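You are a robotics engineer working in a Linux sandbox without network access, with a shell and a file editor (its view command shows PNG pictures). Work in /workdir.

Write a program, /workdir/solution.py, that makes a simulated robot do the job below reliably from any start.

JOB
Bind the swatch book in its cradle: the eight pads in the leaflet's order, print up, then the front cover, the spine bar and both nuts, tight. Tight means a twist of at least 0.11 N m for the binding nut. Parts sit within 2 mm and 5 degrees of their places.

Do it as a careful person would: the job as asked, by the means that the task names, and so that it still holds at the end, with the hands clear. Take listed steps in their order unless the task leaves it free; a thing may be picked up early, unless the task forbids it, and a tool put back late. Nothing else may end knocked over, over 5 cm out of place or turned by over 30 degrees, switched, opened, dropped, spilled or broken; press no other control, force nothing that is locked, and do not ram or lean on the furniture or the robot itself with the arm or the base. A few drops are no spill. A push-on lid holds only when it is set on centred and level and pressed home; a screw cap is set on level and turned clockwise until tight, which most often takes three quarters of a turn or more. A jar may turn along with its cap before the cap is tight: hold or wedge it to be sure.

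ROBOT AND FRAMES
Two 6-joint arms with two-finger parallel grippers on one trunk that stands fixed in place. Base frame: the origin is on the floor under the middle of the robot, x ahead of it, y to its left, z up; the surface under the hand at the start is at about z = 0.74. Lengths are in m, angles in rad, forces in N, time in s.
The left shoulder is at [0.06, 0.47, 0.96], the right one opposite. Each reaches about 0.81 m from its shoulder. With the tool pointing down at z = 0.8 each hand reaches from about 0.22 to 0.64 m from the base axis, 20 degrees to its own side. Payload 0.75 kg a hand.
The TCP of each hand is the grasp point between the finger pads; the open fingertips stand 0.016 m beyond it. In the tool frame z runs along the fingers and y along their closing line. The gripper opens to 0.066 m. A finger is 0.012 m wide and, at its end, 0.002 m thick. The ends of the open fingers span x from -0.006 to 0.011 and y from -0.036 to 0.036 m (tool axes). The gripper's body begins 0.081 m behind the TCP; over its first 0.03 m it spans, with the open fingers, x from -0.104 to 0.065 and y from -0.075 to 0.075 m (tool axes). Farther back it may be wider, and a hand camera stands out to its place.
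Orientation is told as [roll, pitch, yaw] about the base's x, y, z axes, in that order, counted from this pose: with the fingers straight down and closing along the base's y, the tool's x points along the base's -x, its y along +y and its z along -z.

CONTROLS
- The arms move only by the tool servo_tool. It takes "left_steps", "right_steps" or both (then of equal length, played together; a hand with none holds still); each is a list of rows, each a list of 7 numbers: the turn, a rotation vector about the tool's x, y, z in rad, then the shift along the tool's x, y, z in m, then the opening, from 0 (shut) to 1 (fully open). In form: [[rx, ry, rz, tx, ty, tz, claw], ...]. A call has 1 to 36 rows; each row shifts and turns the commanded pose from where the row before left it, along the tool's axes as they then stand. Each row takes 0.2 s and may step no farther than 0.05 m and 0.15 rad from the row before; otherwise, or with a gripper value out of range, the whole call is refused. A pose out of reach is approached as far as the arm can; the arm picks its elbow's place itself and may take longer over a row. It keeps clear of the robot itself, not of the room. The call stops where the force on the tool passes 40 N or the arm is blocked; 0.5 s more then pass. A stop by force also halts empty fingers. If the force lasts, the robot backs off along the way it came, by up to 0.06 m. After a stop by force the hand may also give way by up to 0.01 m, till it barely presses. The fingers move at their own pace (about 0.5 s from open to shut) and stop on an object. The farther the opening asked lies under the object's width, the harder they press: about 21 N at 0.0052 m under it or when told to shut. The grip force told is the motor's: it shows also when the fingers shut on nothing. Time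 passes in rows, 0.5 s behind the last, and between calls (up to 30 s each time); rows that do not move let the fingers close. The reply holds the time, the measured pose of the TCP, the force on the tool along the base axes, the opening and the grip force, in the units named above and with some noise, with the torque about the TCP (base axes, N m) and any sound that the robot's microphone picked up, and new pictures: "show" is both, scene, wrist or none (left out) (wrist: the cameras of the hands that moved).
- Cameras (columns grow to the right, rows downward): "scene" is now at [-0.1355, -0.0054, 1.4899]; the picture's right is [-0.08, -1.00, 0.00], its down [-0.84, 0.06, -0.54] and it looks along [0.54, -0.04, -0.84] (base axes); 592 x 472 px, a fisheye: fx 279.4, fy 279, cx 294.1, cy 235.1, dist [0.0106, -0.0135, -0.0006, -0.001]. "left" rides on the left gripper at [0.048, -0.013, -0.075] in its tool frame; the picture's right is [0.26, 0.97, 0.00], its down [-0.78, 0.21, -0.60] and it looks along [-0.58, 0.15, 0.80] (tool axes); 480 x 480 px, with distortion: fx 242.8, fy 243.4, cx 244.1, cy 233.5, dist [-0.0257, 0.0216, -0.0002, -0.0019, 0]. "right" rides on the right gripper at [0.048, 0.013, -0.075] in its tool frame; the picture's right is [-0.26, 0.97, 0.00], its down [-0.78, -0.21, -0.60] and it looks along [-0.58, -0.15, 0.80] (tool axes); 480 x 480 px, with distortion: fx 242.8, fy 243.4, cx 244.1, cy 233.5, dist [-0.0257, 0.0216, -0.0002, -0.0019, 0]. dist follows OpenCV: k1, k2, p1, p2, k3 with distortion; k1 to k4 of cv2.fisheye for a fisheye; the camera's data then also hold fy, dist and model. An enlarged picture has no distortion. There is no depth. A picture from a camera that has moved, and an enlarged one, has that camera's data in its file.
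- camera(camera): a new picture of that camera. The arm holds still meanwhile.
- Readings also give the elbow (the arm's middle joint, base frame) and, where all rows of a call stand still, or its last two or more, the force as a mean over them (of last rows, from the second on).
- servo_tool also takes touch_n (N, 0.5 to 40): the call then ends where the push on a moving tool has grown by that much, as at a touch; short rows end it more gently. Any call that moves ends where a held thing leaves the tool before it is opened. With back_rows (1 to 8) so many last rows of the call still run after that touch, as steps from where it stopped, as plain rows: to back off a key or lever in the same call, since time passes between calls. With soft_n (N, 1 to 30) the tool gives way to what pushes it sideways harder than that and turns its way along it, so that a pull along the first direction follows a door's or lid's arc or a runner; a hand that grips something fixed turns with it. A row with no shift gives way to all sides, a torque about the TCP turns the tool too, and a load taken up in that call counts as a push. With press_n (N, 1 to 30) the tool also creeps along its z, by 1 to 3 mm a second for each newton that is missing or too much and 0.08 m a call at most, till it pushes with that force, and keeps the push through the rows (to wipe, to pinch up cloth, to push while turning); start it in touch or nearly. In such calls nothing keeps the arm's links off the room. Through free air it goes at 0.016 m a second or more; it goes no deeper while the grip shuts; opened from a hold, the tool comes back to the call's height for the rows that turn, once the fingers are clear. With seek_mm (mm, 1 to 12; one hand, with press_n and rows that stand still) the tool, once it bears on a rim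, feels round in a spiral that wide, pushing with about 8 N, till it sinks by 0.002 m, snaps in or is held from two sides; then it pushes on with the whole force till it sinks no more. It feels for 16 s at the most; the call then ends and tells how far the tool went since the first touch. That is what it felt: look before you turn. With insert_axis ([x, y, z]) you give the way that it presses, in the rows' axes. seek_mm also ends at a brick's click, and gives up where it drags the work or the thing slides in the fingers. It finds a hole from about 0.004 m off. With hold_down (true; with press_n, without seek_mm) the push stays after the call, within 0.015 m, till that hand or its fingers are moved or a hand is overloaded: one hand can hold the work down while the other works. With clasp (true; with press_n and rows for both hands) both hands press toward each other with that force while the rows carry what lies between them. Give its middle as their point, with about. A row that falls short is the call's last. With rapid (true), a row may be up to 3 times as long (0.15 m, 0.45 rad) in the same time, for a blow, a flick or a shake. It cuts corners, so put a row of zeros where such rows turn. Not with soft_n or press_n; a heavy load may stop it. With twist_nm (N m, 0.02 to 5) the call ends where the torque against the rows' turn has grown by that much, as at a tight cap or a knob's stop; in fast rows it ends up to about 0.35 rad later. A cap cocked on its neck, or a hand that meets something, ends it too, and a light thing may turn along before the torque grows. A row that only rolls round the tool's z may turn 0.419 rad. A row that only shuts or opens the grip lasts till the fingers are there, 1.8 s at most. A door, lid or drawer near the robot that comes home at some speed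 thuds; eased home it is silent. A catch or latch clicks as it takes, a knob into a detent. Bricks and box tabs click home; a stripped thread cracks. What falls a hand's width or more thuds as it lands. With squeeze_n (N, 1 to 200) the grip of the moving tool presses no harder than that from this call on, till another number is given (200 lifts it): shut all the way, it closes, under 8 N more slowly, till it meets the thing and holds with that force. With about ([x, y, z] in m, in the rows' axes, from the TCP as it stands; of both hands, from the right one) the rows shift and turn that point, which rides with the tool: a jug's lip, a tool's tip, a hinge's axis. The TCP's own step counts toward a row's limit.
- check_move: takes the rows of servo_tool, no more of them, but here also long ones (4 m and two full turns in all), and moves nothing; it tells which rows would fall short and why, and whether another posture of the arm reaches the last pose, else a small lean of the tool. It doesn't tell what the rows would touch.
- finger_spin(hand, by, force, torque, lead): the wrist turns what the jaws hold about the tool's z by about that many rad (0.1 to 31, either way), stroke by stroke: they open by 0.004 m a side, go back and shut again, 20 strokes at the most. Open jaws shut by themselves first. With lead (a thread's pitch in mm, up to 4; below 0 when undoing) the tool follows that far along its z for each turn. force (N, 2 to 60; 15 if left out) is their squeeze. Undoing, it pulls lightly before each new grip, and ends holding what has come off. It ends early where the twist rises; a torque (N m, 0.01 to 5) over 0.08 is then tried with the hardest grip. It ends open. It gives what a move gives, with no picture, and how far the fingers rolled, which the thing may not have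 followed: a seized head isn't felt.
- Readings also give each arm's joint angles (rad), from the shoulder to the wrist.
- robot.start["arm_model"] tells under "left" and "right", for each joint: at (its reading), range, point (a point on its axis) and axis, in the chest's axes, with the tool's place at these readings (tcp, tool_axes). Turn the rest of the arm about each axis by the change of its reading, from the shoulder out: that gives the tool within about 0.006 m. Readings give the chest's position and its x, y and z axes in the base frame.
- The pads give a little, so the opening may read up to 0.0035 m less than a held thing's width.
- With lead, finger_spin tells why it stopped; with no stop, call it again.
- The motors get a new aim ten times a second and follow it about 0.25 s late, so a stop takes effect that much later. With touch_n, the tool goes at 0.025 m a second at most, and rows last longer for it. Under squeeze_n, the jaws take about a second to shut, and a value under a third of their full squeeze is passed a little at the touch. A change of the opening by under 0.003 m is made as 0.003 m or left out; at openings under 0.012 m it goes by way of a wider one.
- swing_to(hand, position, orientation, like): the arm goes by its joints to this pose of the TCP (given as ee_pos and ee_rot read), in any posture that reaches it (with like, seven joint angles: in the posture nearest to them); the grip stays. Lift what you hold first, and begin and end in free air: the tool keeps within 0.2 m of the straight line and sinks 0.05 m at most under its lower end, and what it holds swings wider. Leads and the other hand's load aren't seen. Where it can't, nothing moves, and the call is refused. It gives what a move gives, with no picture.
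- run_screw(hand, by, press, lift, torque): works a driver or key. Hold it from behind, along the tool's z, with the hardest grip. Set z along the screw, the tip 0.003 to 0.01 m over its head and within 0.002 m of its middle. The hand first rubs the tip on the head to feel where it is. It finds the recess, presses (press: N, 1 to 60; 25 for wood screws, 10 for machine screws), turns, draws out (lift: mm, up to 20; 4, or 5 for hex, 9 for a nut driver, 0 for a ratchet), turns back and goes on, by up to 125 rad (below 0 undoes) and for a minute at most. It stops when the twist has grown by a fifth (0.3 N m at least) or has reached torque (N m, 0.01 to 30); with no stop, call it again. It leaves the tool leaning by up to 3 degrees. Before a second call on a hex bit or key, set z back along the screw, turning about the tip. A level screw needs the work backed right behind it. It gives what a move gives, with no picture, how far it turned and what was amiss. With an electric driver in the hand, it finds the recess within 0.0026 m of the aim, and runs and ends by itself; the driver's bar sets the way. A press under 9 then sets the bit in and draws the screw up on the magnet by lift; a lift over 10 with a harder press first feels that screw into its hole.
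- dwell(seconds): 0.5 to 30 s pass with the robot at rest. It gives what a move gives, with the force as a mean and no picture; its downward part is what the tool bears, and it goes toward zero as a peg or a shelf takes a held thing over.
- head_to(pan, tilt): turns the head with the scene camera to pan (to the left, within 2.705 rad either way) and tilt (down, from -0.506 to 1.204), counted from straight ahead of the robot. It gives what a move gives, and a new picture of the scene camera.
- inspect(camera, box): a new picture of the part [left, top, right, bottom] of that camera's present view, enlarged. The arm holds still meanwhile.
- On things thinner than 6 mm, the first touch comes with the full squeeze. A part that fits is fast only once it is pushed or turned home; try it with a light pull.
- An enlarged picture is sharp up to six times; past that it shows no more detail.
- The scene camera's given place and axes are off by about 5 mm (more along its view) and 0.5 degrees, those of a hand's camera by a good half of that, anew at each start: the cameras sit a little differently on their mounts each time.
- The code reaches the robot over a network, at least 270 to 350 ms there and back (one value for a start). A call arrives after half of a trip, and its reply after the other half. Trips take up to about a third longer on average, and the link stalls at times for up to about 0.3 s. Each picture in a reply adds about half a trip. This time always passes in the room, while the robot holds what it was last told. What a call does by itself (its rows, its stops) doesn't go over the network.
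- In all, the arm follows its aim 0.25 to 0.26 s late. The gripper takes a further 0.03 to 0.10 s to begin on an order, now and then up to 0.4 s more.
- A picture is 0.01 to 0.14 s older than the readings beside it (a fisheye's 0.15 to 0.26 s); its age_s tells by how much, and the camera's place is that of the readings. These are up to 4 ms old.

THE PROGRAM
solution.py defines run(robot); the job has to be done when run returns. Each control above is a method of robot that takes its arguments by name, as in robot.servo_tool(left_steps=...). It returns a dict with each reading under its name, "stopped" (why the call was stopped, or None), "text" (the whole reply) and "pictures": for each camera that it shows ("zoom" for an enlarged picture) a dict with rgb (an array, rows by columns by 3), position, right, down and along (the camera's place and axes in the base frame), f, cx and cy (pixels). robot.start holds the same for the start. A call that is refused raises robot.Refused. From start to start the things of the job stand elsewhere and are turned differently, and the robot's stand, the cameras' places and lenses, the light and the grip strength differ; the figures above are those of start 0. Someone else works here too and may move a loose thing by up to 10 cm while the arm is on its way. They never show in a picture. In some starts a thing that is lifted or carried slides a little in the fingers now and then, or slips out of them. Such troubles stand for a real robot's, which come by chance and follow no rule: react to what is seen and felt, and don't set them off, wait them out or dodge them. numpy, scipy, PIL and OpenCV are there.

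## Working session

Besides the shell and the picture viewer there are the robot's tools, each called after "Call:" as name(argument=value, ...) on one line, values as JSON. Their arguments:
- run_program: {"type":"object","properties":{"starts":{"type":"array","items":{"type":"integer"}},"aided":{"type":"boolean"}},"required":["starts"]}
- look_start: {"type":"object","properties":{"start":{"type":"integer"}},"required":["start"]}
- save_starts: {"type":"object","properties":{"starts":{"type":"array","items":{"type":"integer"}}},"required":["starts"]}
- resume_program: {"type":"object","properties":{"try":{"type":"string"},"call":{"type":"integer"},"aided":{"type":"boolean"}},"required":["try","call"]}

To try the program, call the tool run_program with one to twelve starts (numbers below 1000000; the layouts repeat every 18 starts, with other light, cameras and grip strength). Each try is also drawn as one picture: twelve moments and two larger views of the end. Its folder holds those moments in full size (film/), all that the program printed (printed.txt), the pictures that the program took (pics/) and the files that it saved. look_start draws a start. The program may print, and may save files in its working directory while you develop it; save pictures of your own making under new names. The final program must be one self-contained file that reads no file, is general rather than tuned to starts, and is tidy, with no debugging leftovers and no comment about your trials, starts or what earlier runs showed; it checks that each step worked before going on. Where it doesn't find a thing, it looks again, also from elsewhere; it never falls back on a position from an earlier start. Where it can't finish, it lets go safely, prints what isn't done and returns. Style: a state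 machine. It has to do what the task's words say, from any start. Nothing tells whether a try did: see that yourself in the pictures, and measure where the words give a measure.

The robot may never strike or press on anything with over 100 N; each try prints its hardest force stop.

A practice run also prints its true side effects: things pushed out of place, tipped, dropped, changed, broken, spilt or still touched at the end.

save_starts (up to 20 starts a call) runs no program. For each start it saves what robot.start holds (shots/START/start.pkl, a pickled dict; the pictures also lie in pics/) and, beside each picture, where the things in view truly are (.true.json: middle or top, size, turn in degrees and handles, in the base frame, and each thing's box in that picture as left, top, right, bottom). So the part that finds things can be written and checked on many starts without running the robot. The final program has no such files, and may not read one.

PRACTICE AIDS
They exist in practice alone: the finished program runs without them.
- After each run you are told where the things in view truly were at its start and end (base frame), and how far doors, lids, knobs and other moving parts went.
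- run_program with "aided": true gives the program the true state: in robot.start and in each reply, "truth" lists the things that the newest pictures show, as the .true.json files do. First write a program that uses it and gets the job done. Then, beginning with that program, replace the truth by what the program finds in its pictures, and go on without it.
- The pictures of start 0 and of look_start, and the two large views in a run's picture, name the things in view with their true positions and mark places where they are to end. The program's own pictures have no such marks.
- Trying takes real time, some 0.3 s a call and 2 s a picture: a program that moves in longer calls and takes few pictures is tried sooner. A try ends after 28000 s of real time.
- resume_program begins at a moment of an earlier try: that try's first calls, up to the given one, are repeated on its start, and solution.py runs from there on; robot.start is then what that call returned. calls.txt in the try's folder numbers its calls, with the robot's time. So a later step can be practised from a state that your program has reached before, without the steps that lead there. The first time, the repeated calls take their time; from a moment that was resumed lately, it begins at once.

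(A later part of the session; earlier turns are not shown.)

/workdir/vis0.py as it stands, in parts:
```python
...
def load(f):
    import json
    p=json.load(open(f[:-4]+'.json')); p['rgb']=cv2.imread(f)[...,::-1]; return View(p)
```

```bash
cd /workdir && cat src/e_find.py src/f_grasp.py
```

```text
# ---------------------------------------------------------------- finding the parts from the head

TABLE_Z, RAIL_Z, BACK_Z = 0.74, 0.758, 0.765


class Plan:
    """The table as from straight above, put together from several views; rows run along x, columns along y."""

    def __init__(self, views, z, low, high, cell):
        self.low, self.cell, self.z = np.array(low), cell, z
        x, y = np.meshgrid(np.arange(low[0], high[0], cell), np.arange(low[1], high[1], cell), indexing="ij")
        points = np.stack([x, y, np.full_like(x, z)], -1)
        total, weight = np.zeros(x.shape + (3,), np.float32), np.zeros(x.shape, np.float32)
        for view in views:
            uv = view.project(points)
            w = np.minimum(uv, np.array(view.rgb.shape[1::-1]) - 1 - uv).min(-1).astype(np.float32) * view.shows(uv)
            total += view.colours(uv) * w[..., None]
            weight += w
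        self.known = weight > 0
        self.image = total / np.maximum(weight, 1e-6)[..., None]
        seen = self.image[self.known]
        plain = seen[np.ptp(np.log(seen + 10), axis=1) < 0.35]
        self.grey = np.median(plain[plain.sum(1) > np.percentile(plain.sum(1), 30)], axis=0)
        self.image[~self.known] = self.grey

    def point(self, row, column):
        return self.low + self.cell * np.array([row, column])

    def plates(self, shapes, count):
        """For each shape, the poses at which the picture has the most of its outline."""
        image = np.sqrt(self.image + 8)
        height, width = image.shape[:2]
        side = int(np.hypot(height, width))
        found = [[] for _ in shapes]
        for yaw in np.radians(np.arange(-180, 0, 3.0)):
            c, s = np.cos(yaw), np.sin(yaw)
            A = np.array([[s, c, 0], [c, -s, 0]])
            A[:, 2] = np.array([width, height]) / 2 - A[:, :2] @ [side / 2, side / 2]
            turned = cv2.warpAffine(image, A, (side, side), flags=cv2.INTER_LINEAR | cv2.WARP_INVERSE_MAP, borderMode=cv2.BORDER_REPLICATE)
            inside = cv2.warpAffine(self.known.astype(np.uint8), A, (side, side), flags=cv2.WARP_INVERSE_MAP)
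            along, across = cv2.Sobel(turned, -1, 1, 0, scale=0.125), cv2.Sobel(turned, -1, 0, 1, scale=0.125)
            for shape, best in zip(shapes, found):
                a, b = round(shape.length / 2 / self.cell), round(shape.width / 2 / self.cell)
                long = self.edge_strength(across, (a // 2, 1))
                short = self.edge_strength(along, (1, 3 * b // 2))
                score = sum(np.roll(long, (i * b, j * a // 4), (0, 1)) for i in (1, -1) for j in (3, 1, -1, -3)) / 12
                score = inside * (score + (np.roll(short, a, 1) + np.roll(short, -a, 1)) / 6)
                if shape is BAR:
                    face = cv2.blur(turned, (3 * a // 2, b)) / np.sqrt(self.grey + 8)
                    score *= (face.min(-1) > 0.92) & (np.ptp(face, axis=-1) < 0.15)
                for v, u in zip(*np.nonzero((score > 0.45) & (score == cv2.dilate(score, np.ones((15, 15)))))):
                    column, row = A @ [u, v, 1]
                    best.append((score[v, u], *self.point(row, column), yaw))
        return [self.distinct(best, count) for best in found]

    def tint(self, colour):
        return np.log((colour + 10) / (self.grey + 10))

    def spots(self, count):
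        """Small brass-coloured spots."""
        tint = self.tint(self.image)
        brass = np.clip(np.minimum(tint[..., 0], tint[..., 1] + 0.2) - tint[..., 2], 0, 0.7).astype(np.float32)
        score = cv2.GaussianBlur(brass, (0, 0), 0.005 / self.cell) - 2 * cv2.GaussianBlur(brass, (0, 0), 0.025 / self.cell) + 0.1
        peaks = np.nonzero((score > 0.15) & (score == cv2.dilate(score, np.ones((9, 9)))))
        return self.distinct([(score[r, c], *self.point(r, c), 0.0) for r, c in zip(*peaks)], count)

    def locate(self, view, spread):
        """The camera pose near the view's own at which its colours agree best with the plan's, and how well."""
        def marks(image):
            log = np.log(image + 15)
            return log - 0.7 * log.mean(-1, keepdims=True)

        rows, columns = np.nonzero(self.known[::4, ::4])
        points = np.column_stack([self.low + 4 * self.cell * np.column_stack([rows, columns]), np.full(len(rows), self.z)])
        near = view.shows(view.project(points), -40) & (unit(points - view.pose[:3, 3]) @ view.pose[:3, 2] > 0.6)
        if near.sum() < 100:
            return view.pose, 0.0
        keep = np.flatnonzero(near)[::1 + near.sum() // 1200]
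        points = points[keep]
        expected = marks(cv2.GaussianBlur(self.image, (0, 0), 1.5))[4 * rows[keep], 4 * columns[keep]]
        seen = marks(cv2.GaussianBlur(view.image, (0, 0), 3))
        random = np.random.default_rng(0)
        mean, scatter = np.zeros(6), np.diag(np.square(spread))
        for count in [500] + 11 * [120]:
            trials = random.multivariate_normal(mean, scatter, count)
            uv = view.pixels(np.array([apply(inverse(view.pose @ small(x)), points) for x in trials]))
            w = view.shows(uv)[..., None].astype(np.float32)
            a, b = cv2.remap(seen, uv.astype(np.float32), None, cv2.INTER_NEAREST), expected[None]
            a, b = [w * (m - (w * m).sum(1, keepdims=True) / (w.sum(1, keepdims=True) + 1)) for m in (a, b)]
            score = (a * b).sum((1, 2)) / np.sqrt((a * a).sum((1, 2)) * (b * b).sum((1, 2)) + 1e-6)
            best = trials[np.argsort(0.004 * np.square(trials / spread).sum(1) - score)[:16]]
            scatter = 0.3 * scatter + 0.7 * np.cov(best.T) + 0.2 * np.outer(best.mean(0) - mean, best.mean(0) - mean)
            mean = best.mean(0)
        return view.pose @ small(mean), score.max()

    @staticmethod
    def edge_strength(gradient, window):
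        g = cv2.blur(gradient, window)
        g = cv2.dilate(cv2.transform(g * g, np.ones((1, 3))), np.ones((3, 1) if window[1] == 1 else (1, 3)))
        return g / (g + 0.35 ** 2)

    @staticmethod
    def distinct(found, count):
        kept = []
        for _, x, y, yaw in sorted(found, reverse=True):
            if len(kept) < count and all(np.hypot(x - k[0], y - k[1]) > 0.012 for k in kept):
                kept.append((x, y, yaw))
        return kept


COLOURS = {"purple": (0.0, -0.64, 0.05), "blue": (-0.75, -0.14, 0.37), "green": (-0.69, -0.02, -0.52),
           "yellow": (0.5, 0.45, -0.6), "orange": (0.45, 0.03, -0.7), "red": (0.4, -0.78, -0.62),
           "pink": (0.45, 0.12, 0.33), "white": (0.53, 0.56, 0.58), "black": (-0.65, -0.6, -0.52),
           "steel": (0.23, 0.26, 0.3), "brass": (-0.1, -0.25, -1.0)}
PAD_COLOURS = list(COLOURS)[:8]


def colour_gap(tint, name):
    """How unlike a named colour a tint is; tints are logarithms of a colour over the table's."""
    d = tint - COLOURS[name]
    return np.hypot(np.linalg.norm(d - d.mean()), 0.6 * d.mean())


def sighted(views, shape, M, reach=7):
    """Fits a flat-lying part; gives its pose, a grade from 0 to 1, and its colour."""
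    views = [v for v in views if v.shows(v.project(M[:3, 3]), 0)]
    if not views:
        return M, 0.0, np.zeros(3)
    M, fit = fit_part(views, shape, M, ON_TABLE * [0.004, 0.004, 1, 1, 1, 0.04], reach)
    k = int(np.argmax([s.share for s in fit.searches]))
    colour = face_colour(views[k], shape, inverse(views[k].pose) @ M)
    if colour is None:
        return M, 0.0, np.zeros(3)
    marks = fit.support(k, (POST,)) if shape is BACK else fit.support(k, (HOLE,))
    return levelled(M), min(fit.support(k, (RIM,)) + 0.1, marks + 0.35, 1.0), colour


def find_parts(plan, views):
    """All parts that lie in view, as {name: [pose, ...]} with the likeliest first."""
    plates, bars = plan.plates([PAD, BAR], 18)
    seen = []
    for x, y, yaw in plates:
        M, grade, colour = max((sighted(views, PAD, flat(x, y, RAIL_Z + PAD.thickness, yaw + turn)) for turn in (0, np.pi)),
                               key=lambda s: s[1])
        name = min(PAD_COLOURS + ["black"], key=lambda n: colour_gap(plan.tint(colour), n))
        if colour_gap(plan.tint(colour), name) > 0.45:
            continue
        if name != "black":
            seen.append((name, M, grade))
            continue
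        back = max((sighted(views, BACK, flat(x + dx, y, BACK_Z, yaw)) for dx in (-0.004, 0.004)), key=lambda s: s[1])
        if back[1] > 0.7:
            seen.append(("back", *back[:2]))
        else:
            seen.append(("cover", *sighted(views, COVER, flat(*M[:2, 3], RAIL_Z + COVER.thickness, yaw_of(M)))[:2]))
    for x, y, yaw in bars[:8]:
        seen.append(("bar", *sighted(views, BAR, flat(x, y, RAIL_Z + BAR.thickness, yaw))[:2]))
    eye = views[0].pose[:3, 3]
    for x, y, _ in plan.spots(8):
        centre = eye + ([x, y, plan.z] - eye) * (eye[2] - TABLE_Z - 0.007) / (eye[2] - plan.z)
        M, grade, colour = sighted(views, NUT, flat(*centre[:2], TABLE_Z + NUT.thickness, 0), 5)
        seen.append(("nut", M, grade if colour_gap(plan.tint(colour), "brass") < 0.7 else 0))
    found = {}
    for name, M, grade in sorted(seen, key=lambda s: -s[2]):
        if grade > 0.7 and all(np.linalg.norm((M - N)[:2, 3]) > 0.015 for N in found.get(name, [])):
            found.setdefault(name, []).append(M)
    return found


def read_leaflet(view):
    """The pads' colours as panels 2 to 9 of the leaflet show them and the leaflet's corners in the picture, or None."""
    light = cv2.GaussianBlur(view.image.min(-1), (0, 0), 0.8)
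    readings = []
    for level in np.percentile(light, 98) * np.arange(0.92, 0.6, -0.04):
        paper = cv2.morphologyEx((light > level).astype(np.uint8), cv2.MORPH_CLOSE, np.ones((5, 5)))
        paper = cv2.drawContours(paper, cv2.findContours(paper, cv2.RETR_EXTERNAL, cv2.CHAIN_APPROX_NONE)[0], -1, 1, -1)
        outlines = cv2.findContours(cv2.morphologyEx(paper, cv2.MORPH_OPEN, np.ones((31, 31))), cv2.RETR_EXTERNAL, cv2.CHAIN_APPROX_NONE)[0]
        if not outlines:
            continue
        outline = max(outlines, key=cv2.contourArea)[:, 0]
        corners = np.float32([outline[np.argmax(outline @ way)] for way in ((-1, -1), (1, -1), (1, 1), (-1, 1))])
        if cv2.contourArea(corners) < 0.05 * light.size:
            continue
        sheet = cv2.warpPerspective(view.image, cv2.getPerspectiveTransform(corners, np.float32([[0, 0], [500, 0], [500, 400], [0, 400]])), (500, 400))
        white = np.percentile(sheet.reshape(-1, 3), 75, axis=0)
        tints = []
        for panel in range(1, 9):
            u, v = 58 + 96 * (panel % 5), 99 + 114 * (panel // 5)
            tints.append(np.log((np.median(sheet[v - 4:v + 5, u - 18:u + 19], axis=(0, 1)) + 10) / (white + 10)) + 0.5)
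        gaps = np.array([[colour_gap(tint, name) for name in PAD_COLOURS] for tint in tints])
        panels, colours = linear_sum_assignment(gaps)
        readings.append((gaps[panels, colours].max(), [PAD_COLOURS[k] for k in colours], corners))
    best = min(readings, key=lambda r: r[0], default=None)
    return best[1:] if best and best[0] < 0.4 else None


class Head:
    """The scene camera. Its axes, levelled on the pads, are the table's axes for everything else."""

    AIMS = [(-0.1, 0.8), (0.1, 0.7), (-0.3, 0.9)]

    def __init__(self, robot):
        self.robot, self.error, self.turns, self.leaflet = robot, np.eye(4), 0, None

    def turn(self):
        """Takes the next of its aims."""
        pan, tilt = self.AIMS[self.turns % len(self.AIMS)]
        self.turns += 1
        self.whole = View(self.robot.head_to(pan=pan, tilt=tilt)["pictures"]["scene"])

    def zoom(self, point, half):
        size = np.array(self.whole.rgb.shape[1::-1])
        u, v = np.clip(self.whole.project(np.array(point, float)), half, size - half).astype(int).tolist()
        view = View(self.robot.inspect(camera="scene", box=[u - half, v - half, u + half, v + half])["pictures"]["zoom"])
        view.pose = self.whole.pose @ self.error @ inverse(self.whole.pose) @ view.pose
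        if self.leaflet is not None:
            view.cover(self.leaflet @ view.pose[:3, :3], 3)
        return view

    def read_order(self):
        view = self.zoom([0.8, 0.02, 0.87], 100)
        reading = read_leaflet(view)
        if reading:
            self.leaflet = view.rays(reading[1])
            return reading[0]
        return None

    def survey(self):
        self.views = [self.zoom([0.49, y, 0.76], 70) for y in (0.24, -0.07, -0.38)]
        return self.find()

    def find(self):
        self.plan = Plan(self.views, 0.762, (0.22, -0.6), (0.82, 0.5), 0.002)
        return find_parts(self.plan, self.views)

    def level(self, pads):
        """Corrects the camera's height and tilt so that pads on their rails come out at their true size."""
        eye = self.views[0].pose[:3, 3].copy()
        H, g = np.diag(1 / np.square([0.008, 0.01, 0.01])), np.zeros(3)
        for M in pads:
            N, _ = fit_part([v for v in self.views if v.shows(v.project(M[:3, 3]), 30)], PAD, M, np.array([0.03] * 3 + [0.01, 0.01, 0.04]), 4)
            lever = np.array([1, N[1, 3] - eye[1], eye[0] - N[0, 3]]) / 0.001
            H += np.outer(lever, lever)
            g += lever * (M[2, 3] - N[2, 3]) / 0.001
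        x = np.linalg.solve(H, g)
        change = shift(eye) @ small([0, 0, x[0], x[1], x[2], 0]) @ shift(-eye)
        self.error = inverse(self.whole.pose) @ change @ self.whole.pose @ self.error
        self.leaflet = self.leaflet @ change[:3, :3].T
        for view in self.views:
            view.pose = change @ view.pose


# ---------------------------------------------------------------- choosing grasps

HOUSING = np.array([[-0.103, 0.021, -0.095], [-0.103, -0.021, -0.095], [-0.03, 0.075, -0.081], [-0.03, -0.075, -0.081]])
TOE = shift(Fingers.TOE)


def plate_grasp(shape, end, offset, lean, side, skew, room):
    """The tool's pose in a plate's axes, gripping its long edges with the fingers pointing along end * x.

    offset is from the middle toward the hand; side tips and skew swings the wrist toward -y; room is what is free beneath."""
    R = leaning((0 if end > 0 else np.pi) + end * skew, lean, end * side)
    drop = (shape.width * np.cos(side) + shape.thickness * abs(np.sin(side))) * abs(np.sin(side))
    depth = min(max(0.0035, shape.thickness + 0.002 - drop / 2), shape.thickness + room - drop - 0.0005)
    if depth < min(0.003, 0.8 * shape.thickness):
        return None
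    down = unit(R[2, 1] * R[:, 1] - EZ)
    toe = np.array([-end * offset, 0, -shape.thickness / 2]) + down * (depth - shape.thickness / 2 + drop / 2) / np.cos(side)
    return frame(R, toe - R @ Fingers.TOE)


def nut_grasp(lean):
    """The tool's pose in a nut's axes; x is the way the fingers lean."""
    R = leaning(0, lean)
    return frame(R, -0.009 * EZ - R @ Fingers.TOE)


def strain(arm, tool, floor=BACK_Z):
    """A cost for a tool pose: how near it is to the arm's limits, and its housing to the things on the table."""
    clear = apply(tool, HOUSING)[:, 2].min() - floor
    if clear < 0:
        return np.inf
    q = arm.joints_for(tool, 0.001)
    margin = arm.margin(q)
    if margin < 0.012:
        return np.inf
    straight = max(0.0, 0.9 - q[2] + arm.chain.crook) / 0.15
    return (max(0.0, 0.09 - margin) / 0.025) ** 2 + straight ** 2 + (max(0.0, 0.02 - clear) / 0.01) ** 2


def best_grasp(arm, shape, poses, end, room=1.0, placing=True):
    """The cost and the grasp that suit an arm best for a plate at all of these poses."""
    offsets = (0.018, 0.052, 0.062) if shape is BAR else (0.03, 0.04, 0.05, 0.058, 0.066)
    sides, skews = ((0, 3, 6), (0,)) if placing else ((0, 4, 8, 11, 14), (0, 6, 12, 17))
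    options = sorted(((side / 4) ** 2 + (skew / 5) ** 2 + ((offset - 0.03) / 0.022) ** 2 + ((lean - 30) / 12) ** 2, offset, lean, side, skew)
                     for offset in offsets for lean in (10, 20, 30, 35, 39, 43, 47, 52) for side in sides for skew in skews)
    toward = np.sign(poses[0][:3, 1] @ (poses[0][:3, 3] - arm.chain.shoulder))
    best = np.inf, None
    for cost, offset, lean, side, skew in options:
        if cost >= best[0]:
            break
        grasp = plate_grasp(shape, end, offset, *np.radians([lean, toward * side, toward * skew]), room)
        for M in poses if grasp is not None else ():
            if cost < best[0]:
                cost += strain(arm, M @ grasp, min(BACK_Z, M[2, 3] + 0.002))
        if grasp is not None and cost < best[0]:
            best = cost, grasp
            chosen = offset, lean, side, skew  #DEV
    note("grasp", arm.hand, placing, best[0], chosen if best[1] is not None else None)  #DEV
    return best


def best_azimuth(arm, point, lean, obstacles=()):
    """The cost and the nut's axes that suit an arm best for a nut whose top is at a point."""
    options = []
    for degrees in range(-30, 121, 5):
        M = flat(*point, arm.inward * np.radians(degrees))
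        tool = M @ nut_grasp(lean)
        under = apply(tool, HOUSING[:2]).mean(0)
        floor = max([TABLE_Z + 0.005] + [p[2] + 0.004 for p, radius in obstacles if np.linalg.norm((p - under)[:2]) < radius + 0.04])
        options.append((strain(arm, tool, floor) + ((degrees - 70) / 60) ** 2, M))
    return min(options, key=lambda o: o[0])


def best_stroke(arm, point):
    """The longest clockwise swing about a nut at a point: its worth, the lean, and the first and the last azimuth."""
    best = 0.0, None, None, None
    for lean in np.radians([25, 33, 40, 46, 52, 56]):
        run = []
        for azimuth in sorted(arm.inward * np.radians(np.arange(-10, 101, 2.0)), reverse=True):
            q = arm.joints_for(flat(*point, azimuth) @ nut_grasp(lean), 0.001)
            free = arm.margin(q) > 0.035 and q[2] - arm.chain.crook > 0.5
            run = (run + [azimuth])[-30:] if free and (not run or abs(q[5] - roll) < 1) else []
            roll = q[5]
            worth = (run[0] - run[-1]) * (1 - 1.5 * (lean - 0.58) ** 2) if run else 0.0
            if worth > best[0]:
                best = worth, lean, run[0], run[-1]
    return best
```

```bash
cd /workdir && cat src/g_job.py devhooks.py m0.py m1.py build.sh res.sh
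```

```text
# ---------------------------------------------------------------- the job

def shape_of(name):
    return {"cover": COVER, "bar": BAR, "back": BACK, "nut": NUT}.get(name, PAD)


class Binder:
    """The state machine. Each state does one step, checks it and returns the next state."""

    def __init__(self, robot):
        self.robot = robot
        self.arms = [Arm(robot, "left"), Arm(robot, "right")]
        self.head = Head(robot)
        self.parts, self.todo, self.stacked = {}, [], 0.0
        self.top = BACK
        self.arm = self.held = None

    # -- getting ready

    def survey(self):
        for arm in self.arms:
            arm.park()
        self.head.turn()
        order = self.head.read_order()
        if order is None:
            raise Trouble("the leaflet can't be read")
        found = self.head.survey()
        missing = [name for name in order + ["cover", "bar", "back"] if name not in found]
        if missing:
            raise Trouble("not found: " + ", ".join(missing))
        for _ in range(2):
            self.head.level([found[name][0] for name in order])
            found = self.head.find()
        self.parts = {name: poses[0] for name, poses in found.items() if name != "nut"}
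        self.todo = order + ["cover", "bar"]
        return self.calibrate

    def sight(self, arm):
        """Finds a hand's camera from the parts in its picture, and refits the arm's errors."""
        view = arm.look()
        guesses = [view.pose, self.head.plan.locate(view, np.repeat([0.012, 0.045], 3) * (0.5 if arm.sightings else 1))[0]]
        best = 0, None, None
        for guess in guesses[::-1]:
            view.pose = guess
            names = [name for name, M in self.parts.items() if name != "back" and 0.03 < (inverse(view.pose) @ M)[2, 3] < 0.35
                     and view.shows(view.project(apply(M, shape_of(name).face))).mean() > 0.4]
            for reach in (18, 8) if names else ():
                fit = Fit([(view, shape_of(name), lambda x, M=self.parts[name]: inverse(view.pose @ small(x)) @ M) for name in names],
                          np.repeat([0.015, 0.08], 3), reach)
                view.pose = view.pose @ small(fit.x)
            support = [fit.support(k, (RIM,)) for k in range(len(names))]
            if sum(support) > best[0] and np.median(support) > 0.6:
                best = sum(support), view.pose, fit.information
        note("sight", arm.hand, best[0], None if best[1] is None else gap(arm.tool @ arm.mount, best[1]) * 1e3)  #DEV
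        if best[1] is not None:
            arm.sightings.append((arm.q.copy(), *best[1:]))
            arm.refit()

    def calibrate(self):
        for arm in self.arms:
            own = sorted((M[:3, 3] for name, M in self.parts.items() if shape_of(name) is PAD), key=lambda p: arm.inward * p[1])[:4]
            near, far = min(own, key=lambda p: p[0]), max(own, key=lambda p: p[0])
            middle, book = self.parts["bar"][:3, 3], self.parts["back"][:3, 3]
            looks = [((near + far) / 2, 0.13, 0.0, 0.6), (near, 0.1, 0.4, 0.4), (0.3 * near + 0.7 * far, 0.09, -0.6, 0.7),
                     (middle - [0.02, 0.04 * arm.inward, 0], 0.1, 0.0, 0.65), ((book + middle) / 2 - 0.08 * arm.inward * EY, 0.12, -0.5, 0.8),
                     ((near + far) / 2, 0.1, -1.2, 0.6)]
            for point, height, turn, lean in looks:
                arm.travel(frame(leaning(arm.inward * (np.pi / 2 + turn), lean), point + height * EZ))
                if not arm.sightings and not arm.measure_mount():
                    raise Trouble(f"the {arm.hand} camera doesn't show the fingers")
                self.sight(arm)
            if len(arm.sightings) < 4:
                raise Trouble(f"the {arm.hand} camera doesn't show the parts")
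            note(arm.hand, "errors", arm.errors * 1e3)  #DEV
            arm.park()
        return self.choose

    def seat(self, shape, height):
        """A part's pose on the posts with its underside at a height over the back cover."""
        return self.parts["back"] @ shift(0, POST_Y - shape.hole_y, height + shape.thickness)

    def see_book(self, arm):
        """Finds the posts and the topmost part as this arm sees them; True if both are there."""
        view, book = arm.look(), self.parts["back"]
        eye, lying = inverse(view.pose), inverse(book) @ self.seat(self.top, self.stacked - self.top.thickness)
        loose = 1e-5 if self.top is BACK else 0.0006
        fit = Fit([(view, self.top, lambda x: eye @ book @ small(x[:6]) @ lying @ flat(x[6], x[7], 0, x[8])),
                   (view, Posts(self.stacked), lambda x: eye @ book @ small(x[:6]))],
                  np.array([0.003, 0.003, 0.002, 0.005, 0.005, 0.015, loose, loose, 15 * loose]), 12)
        M = book @ small(fit.x[:6])
        note("book", arm.hand, fit.x * 1e3, fit.support(0, (RIM,)), fit.support(1, (POST,)), fit.support(1, (TIP,)))  #DEV
        snap("book", view, (self.top, M @ lying @ flat(*fit.x[6:8], 0, fit.x[8])), (Posts(self.stacked), M))  #DEV
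        if fit.support(0, (RIM,)) < 0.65 or fit.support(1, (POST, TIP)) < 0.4:
            return False
        tips = shift(0, POST_Y, POST_HEIGHT)
        self.parts["back"] = levelled(M @ tips) @ inverse(tips)
        return True

    # -- plates

    def choose(self):
        if not self.todo:
            return None
        name = self.todo[0]
        shape, M = shape_of(name), self.parts[name]
        plans = [(*best_grasp(arm, shape, [M, self.seat(shape, self.stacked + 0.005), self.seat(shape, POST_HEIGHT)],
                              lambda offset: M[2, 3] - shape.thickness - REST_Z), arm) for arm in self.arms]
        cost, self.grasp, arm = min(plans, key=lambda p: p[0])
        if self.grasp is None:
            raise Trouble(f"{name} is out of reach")
        if arm is not self.arm:
            if self.arm:
                self.arm.park()
            self.arm, arm.claw = arm, 1.0
            arm.travel(shift(0, -0.015 * arm.inward, 0) @ self.seat(shape, POST_HEIGHT + 0.025) @ self.grasp, 0.86)
            if not self.see_book(arm):
                raise Trouble("the book isn't where it was")
        return self.pick

    def see(self, arm, shape, M, spread, reach, tag):
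        """A part's pose by one hand's picture, or None."""
        view = arm.look()
        N, fit = fit_part([view], shape, M, np.array(spread), reach)
        note(tag, gap(M, N) * 1e3, fit.support(0, (RIM,)), fit.support(0, (HOLE,))); snap(tag, view, (shape, N))  #DEV
        return N if fit.support(0, (RIM,)) + (0.3 * fit.support(0, (HOLE,)) if shape is NUT else 0) > 0.65 else None

    def pick(self):
        arm, name = self.arm, self.todo[0]
        shape, M = shape_of(name), self.parts[name]
        arm.claw = min(1.0, (shape.width + 0.016) / arm.FULL_WIDTH)
        arm.travel(shift(0, 0, 0.025) @ M @ self.grasp)
        M = self.see(arm, shape, M, [0.005, 0.005, 0.002, 0.015, 0.015, 0.04], 16, "above")
        if M is None:
            raise Trouble(f"{name} isn't where it was")
        toe, goal = shift(Fingers.TOE), levelled(M) @ self.grasp @ shift(Fingers.TOE)
        arm.hover(shift(0, 0, 0.009) @ goal, toe, (0.002, 0.004, 0.025, 0.02))
        M = self.see(arm, shape, levelled(M), [0.003, 0.003, 0.002, 0.015, 0.015, 0.02], 8, "down")
        if M is None:
            raise Trouble(f"{name} isn't where it was")
        arm.sink(toe, (levelled(M) @ self.grasp @ toe)[2, 3])
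        note("at grasp", gap(M @ self.grasp, arm.tool) * 1e3)  #DEV
        self.held = inverse(arm.tool) @ M
        arm.fingers(0.0, 6, squeeze_n=14)
        note("width", arm.width, arm.grip)  #DEV
        if abs(arm.width - shape.width) > 0.005:
            raise Trouble(f"{name} isn't in the fingers")
        arm.rise(0.035)
        self.see_held(shape, 16)
        return self.thread

    def see_held(self, shape, reach=8):
        arm = self.arm
        M = self.see(arm, shape, arm.tool @ self.held, [0.003, 0.003, 0.003, 0.05, 0.05, 0.03], reach, "held")
        if M is None:
            raise Trouble("the part has left the fingers")
        self.held = inverse(arm.tool) @ M

    def thread(self):
        arm, shape = self.arm, shape_of(self.todo[0])
        holes, floor = shift(0, shape.hole_y, -shape.thickness), self.parts["back"][2, 3]
        arm.travel(self.seat(shape, POST_HEIGHT + 0.014) @ inverse(self.held), 0.87)
        for _ in range(5):
            self.see_held(shape)
            goal = self.seat(shape, POST_HEIGHT + 0.003) @ holes
            note("goal", goal[:3, 3] * 1e3)  #DEV
            arm.hover(goal, self.held @ holes, (0.0006, 0.002, 0.02, 0.007))
            snap("hover", arm.look(), (shape, arm.tool @ self.held), (Posts(0.05), self.parts["back"]))  #DEV
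            if arm.sink(self.held @ holes, floor + POST_HEIGHT - 0.004, 0.005):
                self.see_held(shape)
                if apply(arm.tool @ self.held, shape.holes)[:, 2].max() - shape.thickness < floor + POST_HEIGHT - 0.0015:
                    break
            arm.rise(0.03)
        else:
            raise Trouble("the part doesn't go on the posts")
        toes = apply(inverse(self.held), [Fingers(arm.width).corners(Fingers.TOE, side) for side in (1, -1)])
        low = max(self.stacked, 0.004) + max(0.0, -shape.thickness - toes[:, 2].min()) + 0.001
        arm.sink(self.held @ holes, floor + low, over=goal[:3, 3])
        snap("low", arm.look(), (shape, arm.tool @ self.held), (Posts(low + 0.005), self.parts["back"]))  #DEV
        arm.fingers(min(1.0, (shape.width + 0.012) / arm.FULL_WIDTH))
        arm.rise(floor + POST_HEIGHT + 0.035 - arm.tool[2, 3])
        self.stacked, self.top = self.stacked + shape.thickness, shape
        if not self.see_book(arm):
            raise Trouble("the part doesn't lie on the book")
        del self.parts[self.todo.pop(0)]
        return self.choose

    def run(self, state=None):
        state = state or self.survey
        while state:
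            checkpoint(self, state)  #DEV
            state = state()


import pickle, os, time as _time
np.set_printoptions(precision=2, suppress=True, linewidth=200)
_log = [None, 0, 0]
def note(*a):
    if _log[0] is None: _log[0] = open('log.txt', 'w')
    print('%4d' % _log[1], *[('%.4g' % x if isinstance(x, (float, np.floating)) else x) for x in a], file=_log[0], flush=True)
def keep(tag, rgb):
    os.makedirs('dev', exist_ok=True); _log[2] += 1
    cv2.imwrite('dev/%04d_%03d_%s.jpg' % (_log[1], _log[2] % 1000, tag), np.clip(rgb, 0, 255).astype(np.uint8)[..., ::-1], [cv2.IMWRITE_JPEG_QUALITY, 93])
def snap(tag, view, *items):
    im = cv2.resize(view.rgb, None, fx=2, fy=2, interpolation=cv2.INTER_CUBIC)
    for shape, W in items:
        M = inverse(view.pose) @ W; P, _, _, k = shape.edges(inverse(M)[:3, 3]); X = apply(M, P)
        for p, kk, z in zip(view.pixels(X), k, X[:, 2]):
            if z > 0.02 and np.abs(p).max() < 2000: cv2.circle(im, tuple(int(v) for v in np.round(((p + .5) * 2 - .5) * 8)), 7, [(0, 255, 0), (0, 128, 255), (255, 0, 0), (255, 0, 255), (0, 255, 255)][kk], -1, cv2.LINE_AA, 3)
    keep(tag, im)
class Spy:
    def __init__(s, robot): s.__dict__['r'] = robot
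    def __getattr__(s, n):
        a = getattr(s.r, n)
        if n in ('start', 'Refused'): return a
        def f(**k):
            _log[1] += 1
            r = a(**k); s.__dict__['last'] = r
            if r.get('stopped'): note('STOPPED', n, r['stopped'])
            if 'truth' in r: s.__dict__['truth'] = r['truth']
            for line in r.get('text', '').splitlines():
                if 'sound' in line.lower() or 'hear' in line.lower(): note('SOUND', line)
            return r
        return f
import io
class _P(pickle.Pickler):
    def persistent_id(s, o):
        if isinstance(o, Spy): return 'robot'
        if isinstance(o, type) and o.__module__ == Arm.__module__: return 'g:' + o.__name__
        for n in ('PAD', 'COVER', 'BAR', 'BACK', 'NUT'):
            if o is globals()[n]: return 'g:' + n
def _plain(o):
    if isinstance(o, Spy): return ('#robot',)
    for n in ('PAD', 'COVER', 'BAR', 'BACK', 'NUT'):
        if o is globals()[n]: return ('#global', n)
    if isinstance(o, dict): return {k: _plain(v) for k, v in o.items()}
    if isinstance(o, list): return [_plain(v) for v in o]
    if type(o).__name__ in ('Arm', 'Chain', 'Head', 'View', 'Plan'): return ('#obj', type(o).__name__, id(o), {k: _plain(v) for k, v in vars(o).items() if k not in ('image', 'views', 'plan') or type(o).__name__ == 'Plan'})
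    if callable(o): return ('#state', o.__name__)
    return o
def _back(o, robot, memo, binder):
    if isinstance(o, dict): return {k: _back(v, robot, memo, binder) for k, v in o.items()}
    if isinstance(o, list): return [_back(v, robot, memo, binder) for v in o]
    if isinstance(o, tuple) and o and isinstance(o[0], str):
        if o[0] == '#robot': return robot
        if o[0] == '#global': return globals()[o[1]]
        if o[0] == '#state': return getattr(binder, o[1])
        if o[0] == '#obj':
            if o[2] not in memo:
                c = globals()[o[1]]; memo[o[2]] = c.__new__(c); memo[o[2]].__dict__.update(_back(o[3], robot, memo, binder))
            return memo[o[2]]
    return o
def checkpoint(b, state):
    note('==', state.__name__, b.todo[:1], 't=%.0f' % getattr(b.robot, 'last', {}).get('time', 0) if 'last' in vars(b.robot) else '')
    os.makedirs('dev', exist_ok=True); d = _plain(vars(b))
    if isinstance(d['head'][3].get('whole'), tuple): d['head'][3]['whole'][3]['rgb'] = np.zeros(b.head.whole.rgb.shape, bool)[..., :1]
    import gzip; pickle.dump((d, state.__name__), gzip.open('dev/%04d.ckpt' % _log[1], 'wb'))
def resumed(robot, run, call):
    import gzip; d, state = pickle.load(gzip.open('/workdir/runs/%s/dev/%04d.ckpt' % (run, call))); _log[1] = call
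    b = Binder.__new__(Binder); b.__dict__.update(_back(d, robot, {}, b)); return b, getattr(b, state)

def run(robot):
    robot=Spy(robot)
    try: Binder(robot).run()
    except Trouble as e: note('TROUBLE',e); print('TROUBLE',e)

def run(robot):
    robot=Spy(robot)
    b,state=resumed(robot,*RESUME)
    try: b.run(state)
    except Trouble as e: note('TROUBLE',e); print('TROUBLE',e)
cat src/*.py devhooks.py $1 > solution.py
# usage: sh res.sh run call
(cat src/*.py devhooks.py; echo "RESUME=('$1',$2)"; cat ${3:-m1.py}) > solution.py
```

```bash
cd /workdir && cat e14.py && echo ------- && cat e17.py && echo ------ && cat e18.py && echo ----- && cat t11.py && cat t8.py && cat dev.py
```

```text
def nut_grasp(lean):
    R=leaning(0,lean); return frame(R,-0.0085*EZ-R@Fingers.TOE)
def run(robot):
    robot=Spy(robot)
    b,state=resumed(robot,'024_start9',357)
    b.arm.park(); arm=b.arm=b.arms[1]; arm.claw=0.6
    nuts=b.head.survey()['nut']; note(nuts[0][:3,3]*1e3,nuts[1][:3,3]*1e3)
    G=nut_grasp(np.radians(33)); az=np.radians(70)
    M=flat(*nuts[0][:3,3],az)
    arm.travel(shift(0,0,0.03)@M@G)
    M=b.see(arm,NUT,M,[0.005,0.005,0.0002,0.003,0.003,1e-5],16,'above')
    toe=shift(Fingers.TOE)
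    arm.hover(shift(0,0,0.011)@levelled(M)@G@toe,toe,(0.0015,0.003,0.02,0.05))
    M=b.see(arm,NUT,levelled(M),[0.002,0.002,0.0002,0.003,0.003,1e-5],8,'down')
    arm.sink(toe,(levelled(M)@G@toe)[2,3])
    note('at grasp',gap(M@G,arm.tool)*1e3)
    b.held=inverse(arm.tool)@M
    arm.fingers(0.0,6,squeeze_n=14); note('width',arm.width,arm.grip)
    arm.rise(0.035)
    M=b.see(arm,NUT,arm.tool@b.held,[0.002,0.002,0.0002,0.005,0.005,1e-5],10,'held'); b.held=inverse(arm.tool)@M
    az=np.radians(85); ahead=np.array([np.cos(az),np.sin(az),0])
    def tip(): return apply(b.parts['back'],[POST_X,POST_Y,POST_HEIGHT])
    note('tip',tip()*1e3)
    bottom=b.held@shift(0,0,-NUT.thickness)
    arm.travel(flat(*(tip()+0.012*EZ-0.022*ahead),az)@inverse(bottom),0.87)
    b.see_book(arm); note('tip',tip()*1e3)
    M=b.see(arm,NUT,arm.tool@b.held,[0.002,0.002,0.0002,0.005,0.005,1e-5],10,'held'); b.held=inverse(arm.tool)@M
    bottom=b.held@shift(0,0,-NUT.thickness)
    arm.glide(flat(*(tip()+0.012*EZ),az)@inverse(bottom))
    arm.hover(flat(*(tip()+0.003*EZ),az),bottom,(0.0005,0.002,0.02,0.03))
    snap('hover',arm.look(),(NUT,arm.tool@b.held),(Posts(0.05),b.parts['back']))
    checkpoint(b,b.choose)
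    note(arm.sink(bottom,tip()[2]-0.006,0.003))
    note(robot.last['text'])
    snap('sunk',arm.look(),(NUT,arm.tool@b.held),(Posts(0.05),b.parts['back']))
    checkpoint(b,b.choose)
-------

def nut_grasp(lean):
    R=leaning(0,lean); return frame(R,-0.0085*EZ-R@Fingers.TOE)
def run(robot):
    robot=Spy(robot)
    b,state=resumed(robot,'029_start9',627)
    arm=b.arm; G=nut_grasp(np.radians(33))
    top=(arm.tool@b.held)[:3,3]; top[2]=0.8217; top[:2]=apply(b.parts['back'],[POST_X,POST_Y,POST_HEIGHT])[:2]
    toe=shift(Fingers.TOE)
    def at(az,dz=0): return flat(*(top+dz*EZ),np.radians(az))@G
    def arc(a,c,dz): return [arm.joints_for(at(x,dz)) for x in np.linspace(a,c,int(abs(a-c)/6)+2)[1:]]
    def tell(tag,az,pic=False):
        r=robot.last
        if pic:
            v=arm.look(); snap(tag,v)
            t=[t for t in robot.truth if ('nut' in t['name'] or 'bar' in t['name'] or 'back' in t['name']) and t['centre'][2]>.78]
            note('   truth',[(x['centre'],x['yaw'],x.get('tilt')) for x in t])
        else: note(tag,arm.miss(at(az)@toe,toe)*1e3,'F',r.get('right_contact_force'),'M',r.get('right_moment'),arm.width,arm.grip,'lag',(arm.q-arm.aim)*1e3)
    for k,sq in enumerate([14,14,14,18,18,24,24,200,200,200]):
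        if k: arm.fingers(0,5,squeeze_n=sq)
        note('squeeze',sq,arm.width,arm.grip)
        for a,c in ((98,82),(82,66),(66,50)):
            arm.follow(arc(a,c,-0.002),0.02); tell('stroke',c)
        arm.fingers(0.5,3); tell('open',50); tell('open',50,True)
        arm.follow(arc(50,98,0.001),0.03)
------

def nut_grasp(lean):
    R=leaning(0,lean); return frame(R,-0.0085*EZ-R@Fingers.TOE)
def run(robot):
    robot=Spy(robot)
    b,state=resumed(robot,'029_start9',597)
    arm=b.arm; G=nut_grasp(np.radians(33)); arm.learn=lambda way:None
    note(arm.sag*1e3,arm.play*1e3)
    top=(arm.tool@b.held)[:3,3]; top[2]=0.8217; top[:2]=apply(b.parts['back'],[POST_X,POST_Y,POST_HEIGHT])[:2]
    toe=shift(Fingers.TOE)
    def at(az,dz=0): return flat(*(top+dz*EZ),np.radians(az))@G
    def arc(a,c,dz): return [arm.joints_for(at(x,dz)) for x in np.linspace(a,c,int(abs(a-c)/6)+2)[1:]]
    def tell(tag,az,pic=False):
        r=robot.last
        if pic:
            v=arm.look(); snap(tag,v)
            t=[t for t in robot.truth if ('nut' in t['name'] or 'bar' in t['name'] or 'back' in t['name']) and t['centre'][2]>.78]
            note('   truth',[(x['centre'],x['yaw'],x.get('tilt')) for x in t])
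        else: note(tag,r['time'],arm.miss(at(az)@toe,toe)*1e3,'F',r.get('right_contact_force'),'M',r.get('right_moment'),arm.width,arm.grip,'lag',(arm.q-arm.aim)*1e3)
    for k in range(10):
        arm.fingers(0,1,squeeze_n=24); tell('shut',98)
        s=arm.follow(arc(98,50,-0.002),0.02,twist_nm=0.18); tell('stroke',50)
        if s: note(robot.last['text'][:300].replace('\n',' | '))
        arm.fingers(0.5,1); tell('open',50); tell('open',50,True)
        now=np.degrees(yaw_of(arm.tool@inverse(G)))
        arm.follow(arc(now,98,0.001),0.03); tell('back',98)
-----
exec(open('t8.py').read().split("if __name__")[0])
class R: start=pickle.load(open('shots/0/start.pkl','rb'))
arms=[Arm(R,h) for h in('left','right')]
last=[None]
def note(*a): last[0]=a[-1]
for n in (3,11,15,4,7,6,16,2):
    tr=truth(n); back=flat(*CR[n],.765,-np.pi/2); print(n,CR[n],[t['centre'][:2] for t in tr.get('binding nut',[])],tr['front cover'][0]['centre'])
    for i,k in enumerate(PAD_COLOURS+['front cover','spine bar']):
        t=tr.get(k+' swatch pad',tr.get(k)); sh={8:COVER,9:BAR}.get(i,PAD)
        if not t: continue
        M=flat(*t[0]['centre'][:2],.758+sh.thickness,np.radians(t[0]['yaw'])); h=.005*i
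        seats=[back@shift(0,POST_Y-sh.hole_y,z+sh.thickness) for z in (h,.054)]
        o=''; t0=time.time()
        for a in arms:
            for poses,room,pl in (([M]+seats,.012,True),([M],.012,False),(seats,1,True)):
                c,_=best_grasp(a,sh,poses,-a.inward,room,pl); o+=' %5.1f %-20s'%(c,str(last[0]).replace(' ',''))
            o+=' |'
        if n in (3,11) or i in (0,2,5): print('  %-7s'%k[:7],np.array(t[0]['centre'][:2]),o,'%.1fs'%(time.time()-t0))
    for e in (1,-1):
        p=apply(back,[e*.05,.016,.062]); o=''
        for a in arms:
            w,l,f,la=best_stroke(a,p-.003*EZ); o+=' | '+a.hand+(' %.0f lean %.0f %.0f..%.0f'%tuple(np.degrees([w,l,f,la])) if w else ' -')
            o+=' place '+' '.join('%d:%.1f'%(l,best_azimuth(a,p,np.radians(l))[0]) for l in (33,40,45))
        print('   post',p,o)
exec(open('dev.py').read())
def truth(n):
    tr={}
    for f in sorted(glob.glob('shots/%d/**/*.true.json'%n,recursive=True)):
        t=json.load(open(f)); t=t['things'] if isinstance(t,dict) else t
        for x in t:
            if all(np.linalg.norm(np.subtract(x.get('centre',[0]*3),y.get('centre',[0]*3)))>.005 for y in tr.get(x['name'],[])): tr.setdefault(x['name'],[]).append(x)
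    return tr
CR={0:(.518,-.11),1:(.518,.04),2:(.568,.04),3:(.618,.09),4:(.568,-.06),5:(.568,-.01),6:(.568,-.11),7:(.568,-.06),8:(.518,-.01),9:(.518,-.01),10:(.518,.04),11:(.618,-.06),12:(.518,.04),13:(.518,-.01),14:(.518,-.01),15:(.618,-.06),16:(.568,.09),17:(.518,-.01)}
if __name__=='__main__':
  class R: start=pickle.load(open('shots/0/start.pkl','rb'))
  arms={h:Arm(R,h) for h in('left','right')}; print(arms['left'].chain.range.T,arms['left'].chain.crook)
  def tool(a,M,s,l,b):
    az=yaw_of(M)+(np.pi if a.inward>0 else 0); Rm=leaning(az,l,-a.inward*b); tip=M[:3,3]-s*np.array([np.cos(az),np.sin(az),0])-.008*EZ
    return frame(Rm,tip-Rm@Fingers.TOE)
  def need(a,M,smax=.06,lmax=42):
    for b in range(0,40,2):
        for s in (.03,smax):
            for l in (lmax,30,15,0):
                if a.margin(a.chain.solve(tool(a,M,s,np.radians(l),np.radians(b))))>.03: return b
    return 99
  for n in range(18):
    tr=truth(n); o=[]
    for k in PAD_COLOURS+['front cover','spine bar']:
        t=tr.get(k+' swatch pad',tr.get(k))
        if not t: o.append('  ? '); continue
        M=flat(*t[0]['centre'][:2],.763,np.radians(t[0]['yaw'])); b=[need(a,M) for a in arms.values()]
        o.append('%s%-3d'%('LR'[int(b[1]<b[0])],min(b)) if k in PAD_COLOURS else '%d/%d'%tuple(b))
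    print(n,CR[n],'cradle',[need(a,flat(*CR[n],.78,-np.pi/2)) for a in arms.values()],[need(a,flat(*CR[n],.82,-np.pi/2),lmax=52) for a in arms.values()],' '.join(o),[t['centre'][:2] for t in tr.get('binding nut',[])])
import glob,pickle,time,sys,json
exec(''.join(open(f).read() for f in sorted(glob.glob('/workdir/src/*.py'))))
from mont import mont
np.set_printoptions(precision=2,suppress=True,linewidth=200)
def note(*a): pass
def keep(*a): pass
def snap(*a): pass
def mkview(d):
    v=View.__new__(View); v.__dict__.update(d); return v
RUNS=['runs/011_start9']+['runs/012_start%d'%s for s in (2,6,11,16,5)]
def draw(view,items,scale=1):
    im=cv2.resize(view.rgb[...,::-1].copy(),None,fx=scale,fy=scale,interpolation=cv2.INTER_CUBIC)
    for shape,M in items:
        P,_,_,k=shape.edges(inverse(M)[:3,3]); X=apply(M,P)
        for p,kk,z in zip(view.pixels(X),k,X[:,2]):
            if z>0.02 and np.abs(p).max()<2000: cv2.circle(im,tuple(int(v) for v in np.round(((p+.5)*scale-.5)*8)),6,[(0,255,0),(255,128,0),(0,0,255),(255,0,255)][kk],-1,cv2.LINE_AA,3)
    return im
```

```bash
cd /workdir && ls shots shots/11 shots/11/pics; python3 - <<'E'
import json,glob
for s in (11,15,3):
    seen={}
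    for f in sorted(glob.glob(f'shots/{s}/pics/*.true.json')):
        d=json.load(open(f))
        for t in (d if isinstance(d,list) else d.get('things',d)):
            seen[t['name']]=t
    print(s)
    for k,t in seen.items(): print('  ',k,{a:b for a,b in t.items() if a not in('name','box')})
E
```

```text
shots:
0
1
10
11
12
13
14
15
16
17
2
3
4
5
6
7
8
9

shots/11:
pics
start.pkl

shots/11/pics:
000_left.json
000_left.png
000_left.true.json
000_right.json
000_right.png
000_right.true.json
000_scene.json
000_scene.png
000_scene.true.json
11
   purple swatch pad {'centre': [0.594, -0.266, 0.76], 'size': [0.15, 0.052, 0.005], 'yaw': -82.0, 'tilt': 0, 'foot_top_z': [0.758, 0.763]}
   blue swatch pad {'centre': [0.492, 0.187, 0.76], 'size': [0.15, 0.052, 0.005], 'yaw': -114.0, 'tilt': 0, 'foot_top_z': [0.758, 0.763]}
   green swatch pad {'centre': [0.645, 0.118, 0.76], 'size': [0.15, 0.052, 0.005], 'yaw': -114.0, 'tilt': 0, 'foot_top_z': [0.758, 0.763]}
   yellow swatch pad {'centre': [0.427, -0.288, 0.76], 'size': [0.15, 0.052, 0.005], 'yaw': -82.0, 'tilt': 0, 'foot_top_z': [0.758, 0.763]}
   orange swatch pad {'centre': [0.415, 0.221, 0.76], 'size': [0.15, 0.052, 0.005], 'yaw': -114.0, 'tilt': 0, 'foot_top_z': [0.758, 0.763]}
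   red swatch pad {'centre': [0.677, -0.255, 0.76], 'size': [0.15, 0.052, 0.005], 'yaw': -82.0, 'tilt': 0, 'foot_top_z': [0.758, 0.763]}
   pink swatch pad {'centre': [0.569, 0.153, 0.76], 'size': [0.15, 0.052, 0.005], 'yaw': -114.0, 'tilt': 0, 'foot_top_z': [0.758, 0.763]}
   white swatch pad {'centre': [0.51, -0.277, 0.76], 'size': [0.15, 0.052, 0.005], 'yaw': -82.0, 'tilt': 0, 'foot_top_z': [0.758, 0.763]}
   front cover {'centre': [0.437, -0.061, 0.759], 'size': [0.15, 0.052, 0.003], 'yaw': -111.0, 'tilt': 0, 'foot_top_z': [0.758, 0.761]}
   spine bar {'centre': [0.517, -0.091, 0.759], 'size': [0.14, 0.016, 0.003], 'yaw': -111.0, 'tilt': 0, 'foot_top_z': [0.758, 0.761]}
   binding nut {'centre': [0.673, -0.383, 0.746], 'size': [0.02, 0.02, 0.012], 'yaw': -9.0, 'tilt': 0, 'foot_top_z': [0.74, 0.752]}
   pad rest {'centre': [0.53, 0.17, 0.749], 'size': [0.12, 0.296, 0.018], 'yaw': -114.0, 'tilt': 0, 'foot_top_z': [0.74, 0.758]}
   cover rest {'centre': [0.475, -0.075, 0.749], 'size': [0.12, 0.14, 0.018], 'yaw': -111.0, 'tilt': 0, 'foot_top_z': [0.74, 0.758]}
   back cover {'centre': [0.618, -0.06, 0.791], 'size': [0.15, 0.052, 0.057], 'yaw': -90.0, 'tilt': 0, 'foot_top_z': [0.762, 0.819]}
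15
   purple swatch pad {'centre': [0.594, -0.283, 0.76], 'size': [0.15, 0.052, 0.005], 'yaw': -99.0, 'tilt': 0, 'foot_top_z': [0.758, 0.763]}
   blue swatch pad {'centre': [0.499, 0.198, 0.76], 'size': [0.15, 0.052, 0.005], 'yaw': -109.0, 'tilt': 0, 'foot_top_z': [0.758, 0.763]}
   green swatch pad {'centre': [0.658, 0.143, 0.76], 'size': [0.15, 0.052, 0.005], 'yaw': -109.0, 'tilt': 0, 'foot_top_z': [0.758, 0.763]}
   yellow swatch pad {'centre': [0.428, -0.258, 0.76], 'size': [0.15, 0.052, 0.005], 'yaw': -99.0, 'tilt': 0, 'foot_top_z': [0.758, 0.763]}
   orange swatch pad {'centre': [0.42, 0.225, 0.76], 'size': [0.15, 0.052, 0.005], 'yaw': -109.0, 'tilt': 0, 'foot_top_z': [0.758, 0.763]}
   red swatch pad {'centre': [0.677, -0.296, 0.76], 'size': [0.15, 0.052, 0.005], 'yaw': -99.0, 'tilt': 0, 'foot_top_z': [0.758, 0.763]}
   pink swatch pad {'centre': [0.579, 0.17, 0.76], 'size': [0.15, 0.052, 0.005], 'yaw': -109.0, 'tilt': 0, 'foot_top_z': [0.758, 0.763]}
   white swatch pad {'centre': [0.511, -0.271, 0.76], 'size': [0.15, 0.052, 0.005], 'yaw': -99.0, 'tilt': 0, 'foot_top_z': [0.758, 0.763]}
   front cover {'centre': [0.429, -0.084, 0.759], 'size': [0.15, 0.052, 0.003], 'yaw': -88.0, 'tilt': 0, 'foot_top_z': [0.758, 0.761]}
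   spine bar {'centre': [0.514, -0.081, 0.759], 'size': [0.14, 0.016, 0.003], 'yaw': -88.0, 'tilt': 0, 'foot_top_z': [0.758, 0.761]}
   binding nut {'centre': [0.421, -0.416, 0.746], 'size': [0.02, 0.02, 0.012], 'yaw': 88.0, 'tilt': 0, 'foot_top_z': [0.74, 0.752]}
   cover rest {'centre': [0.469, -0.083, 0.749], 'size': [0.12, 0.14, 0.018], 'yaw': -88.0, 'tilt': 0, 'foot_top_z': [0.74, 0.758]}
   pad rest {'centre': [0.553, -0.277, 0.749], 'size': [0.12, 0.296, 0.018], 'yaw': -99.0, 'tilt': 0, 'foot_top_z': [0.74, 0.758]}
3
   purple swatch pad {'centre': [0.573, -0.142, 0.76], 'size': [0.15, 0.052, 0.005], 'yaw': -84.0, 'tilt': 0, 'foot_top_z': [0.758, 0.763]}
   blue swatch pad {'centre': [0.506, 0.298, 0.76], 'size': [0.15, 0.052, 0.005], 'yaw': -67.0, 'tilt': 0, 'foot_top_z': [0.758, 0.763]}
   green swatch pad {'centre': [0.661, 0.362, 0.76], 'size': [0.15, 0.052, 0.005], 'yaw': -67.0, 'tilt': 0, 'foot_top_z': [0.758, 0.763]}
   yellow swatch pad {'centre': [0.406, -0.161, 0.76], 'size': [0.15, 0.052, 0.005], 'yaw': -84.0, 'tilt': 0, 'foot_top_z': [0.758, 0.763]}
   orange swatch pad {'centre': [0.429, 0.265, 0.76], 'size': [0.15, 0.052, 0.005], 'yaw': -67.0, 'tilt': 0, 'foot_top_z': [0.758, 0.763]}
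   red swatch pad {'centre': [0.656, -0.133, 0.76], 'size': [0.15, 0.052, 0.005], 'yaw': -84.0, 'tilt': 0, 'foot_top_z': [0.758, 0.763]}
   pink swatch pad {'centre': [0.584, 0.33, 0.76], 'size': [0.15, 0.052, 0.005], 'yaw': -67.0, 'tilt': 0, 'foot_top_z': [0.758, 0.763]}
   white swatch pad {'centre': [0.489, -0.152, 0.76], 'size': [0.15, 0.052, 0.005], 'yaw': -84.0, 'tilt': 0, 'foot_top_z': [0.758, 0.763]}
   front cover {'centre': [0.42, 0.072, 0.759], 'size': [0.15, 0.052, 0.003], 'yaw': -79.0, 'tilt': 0, 'foot_top_z': [0.758, 0.761]}
   spine bar {'centre': [0.504, 0.088, 0.759], 'size': [0.14, 0.016, 0.003], 'yaw': -79.0, 'tilt': 0, 'foot_top_z': [0.758, 0.761]}
   cover rest {'centre': [0.46, 0.08, 0.749], 'size': [0.12, 0.14, 0.018], 'yaw': -79.0, 'tilt': 0, 'foot_top_z': [0.74, 0.758]}
```

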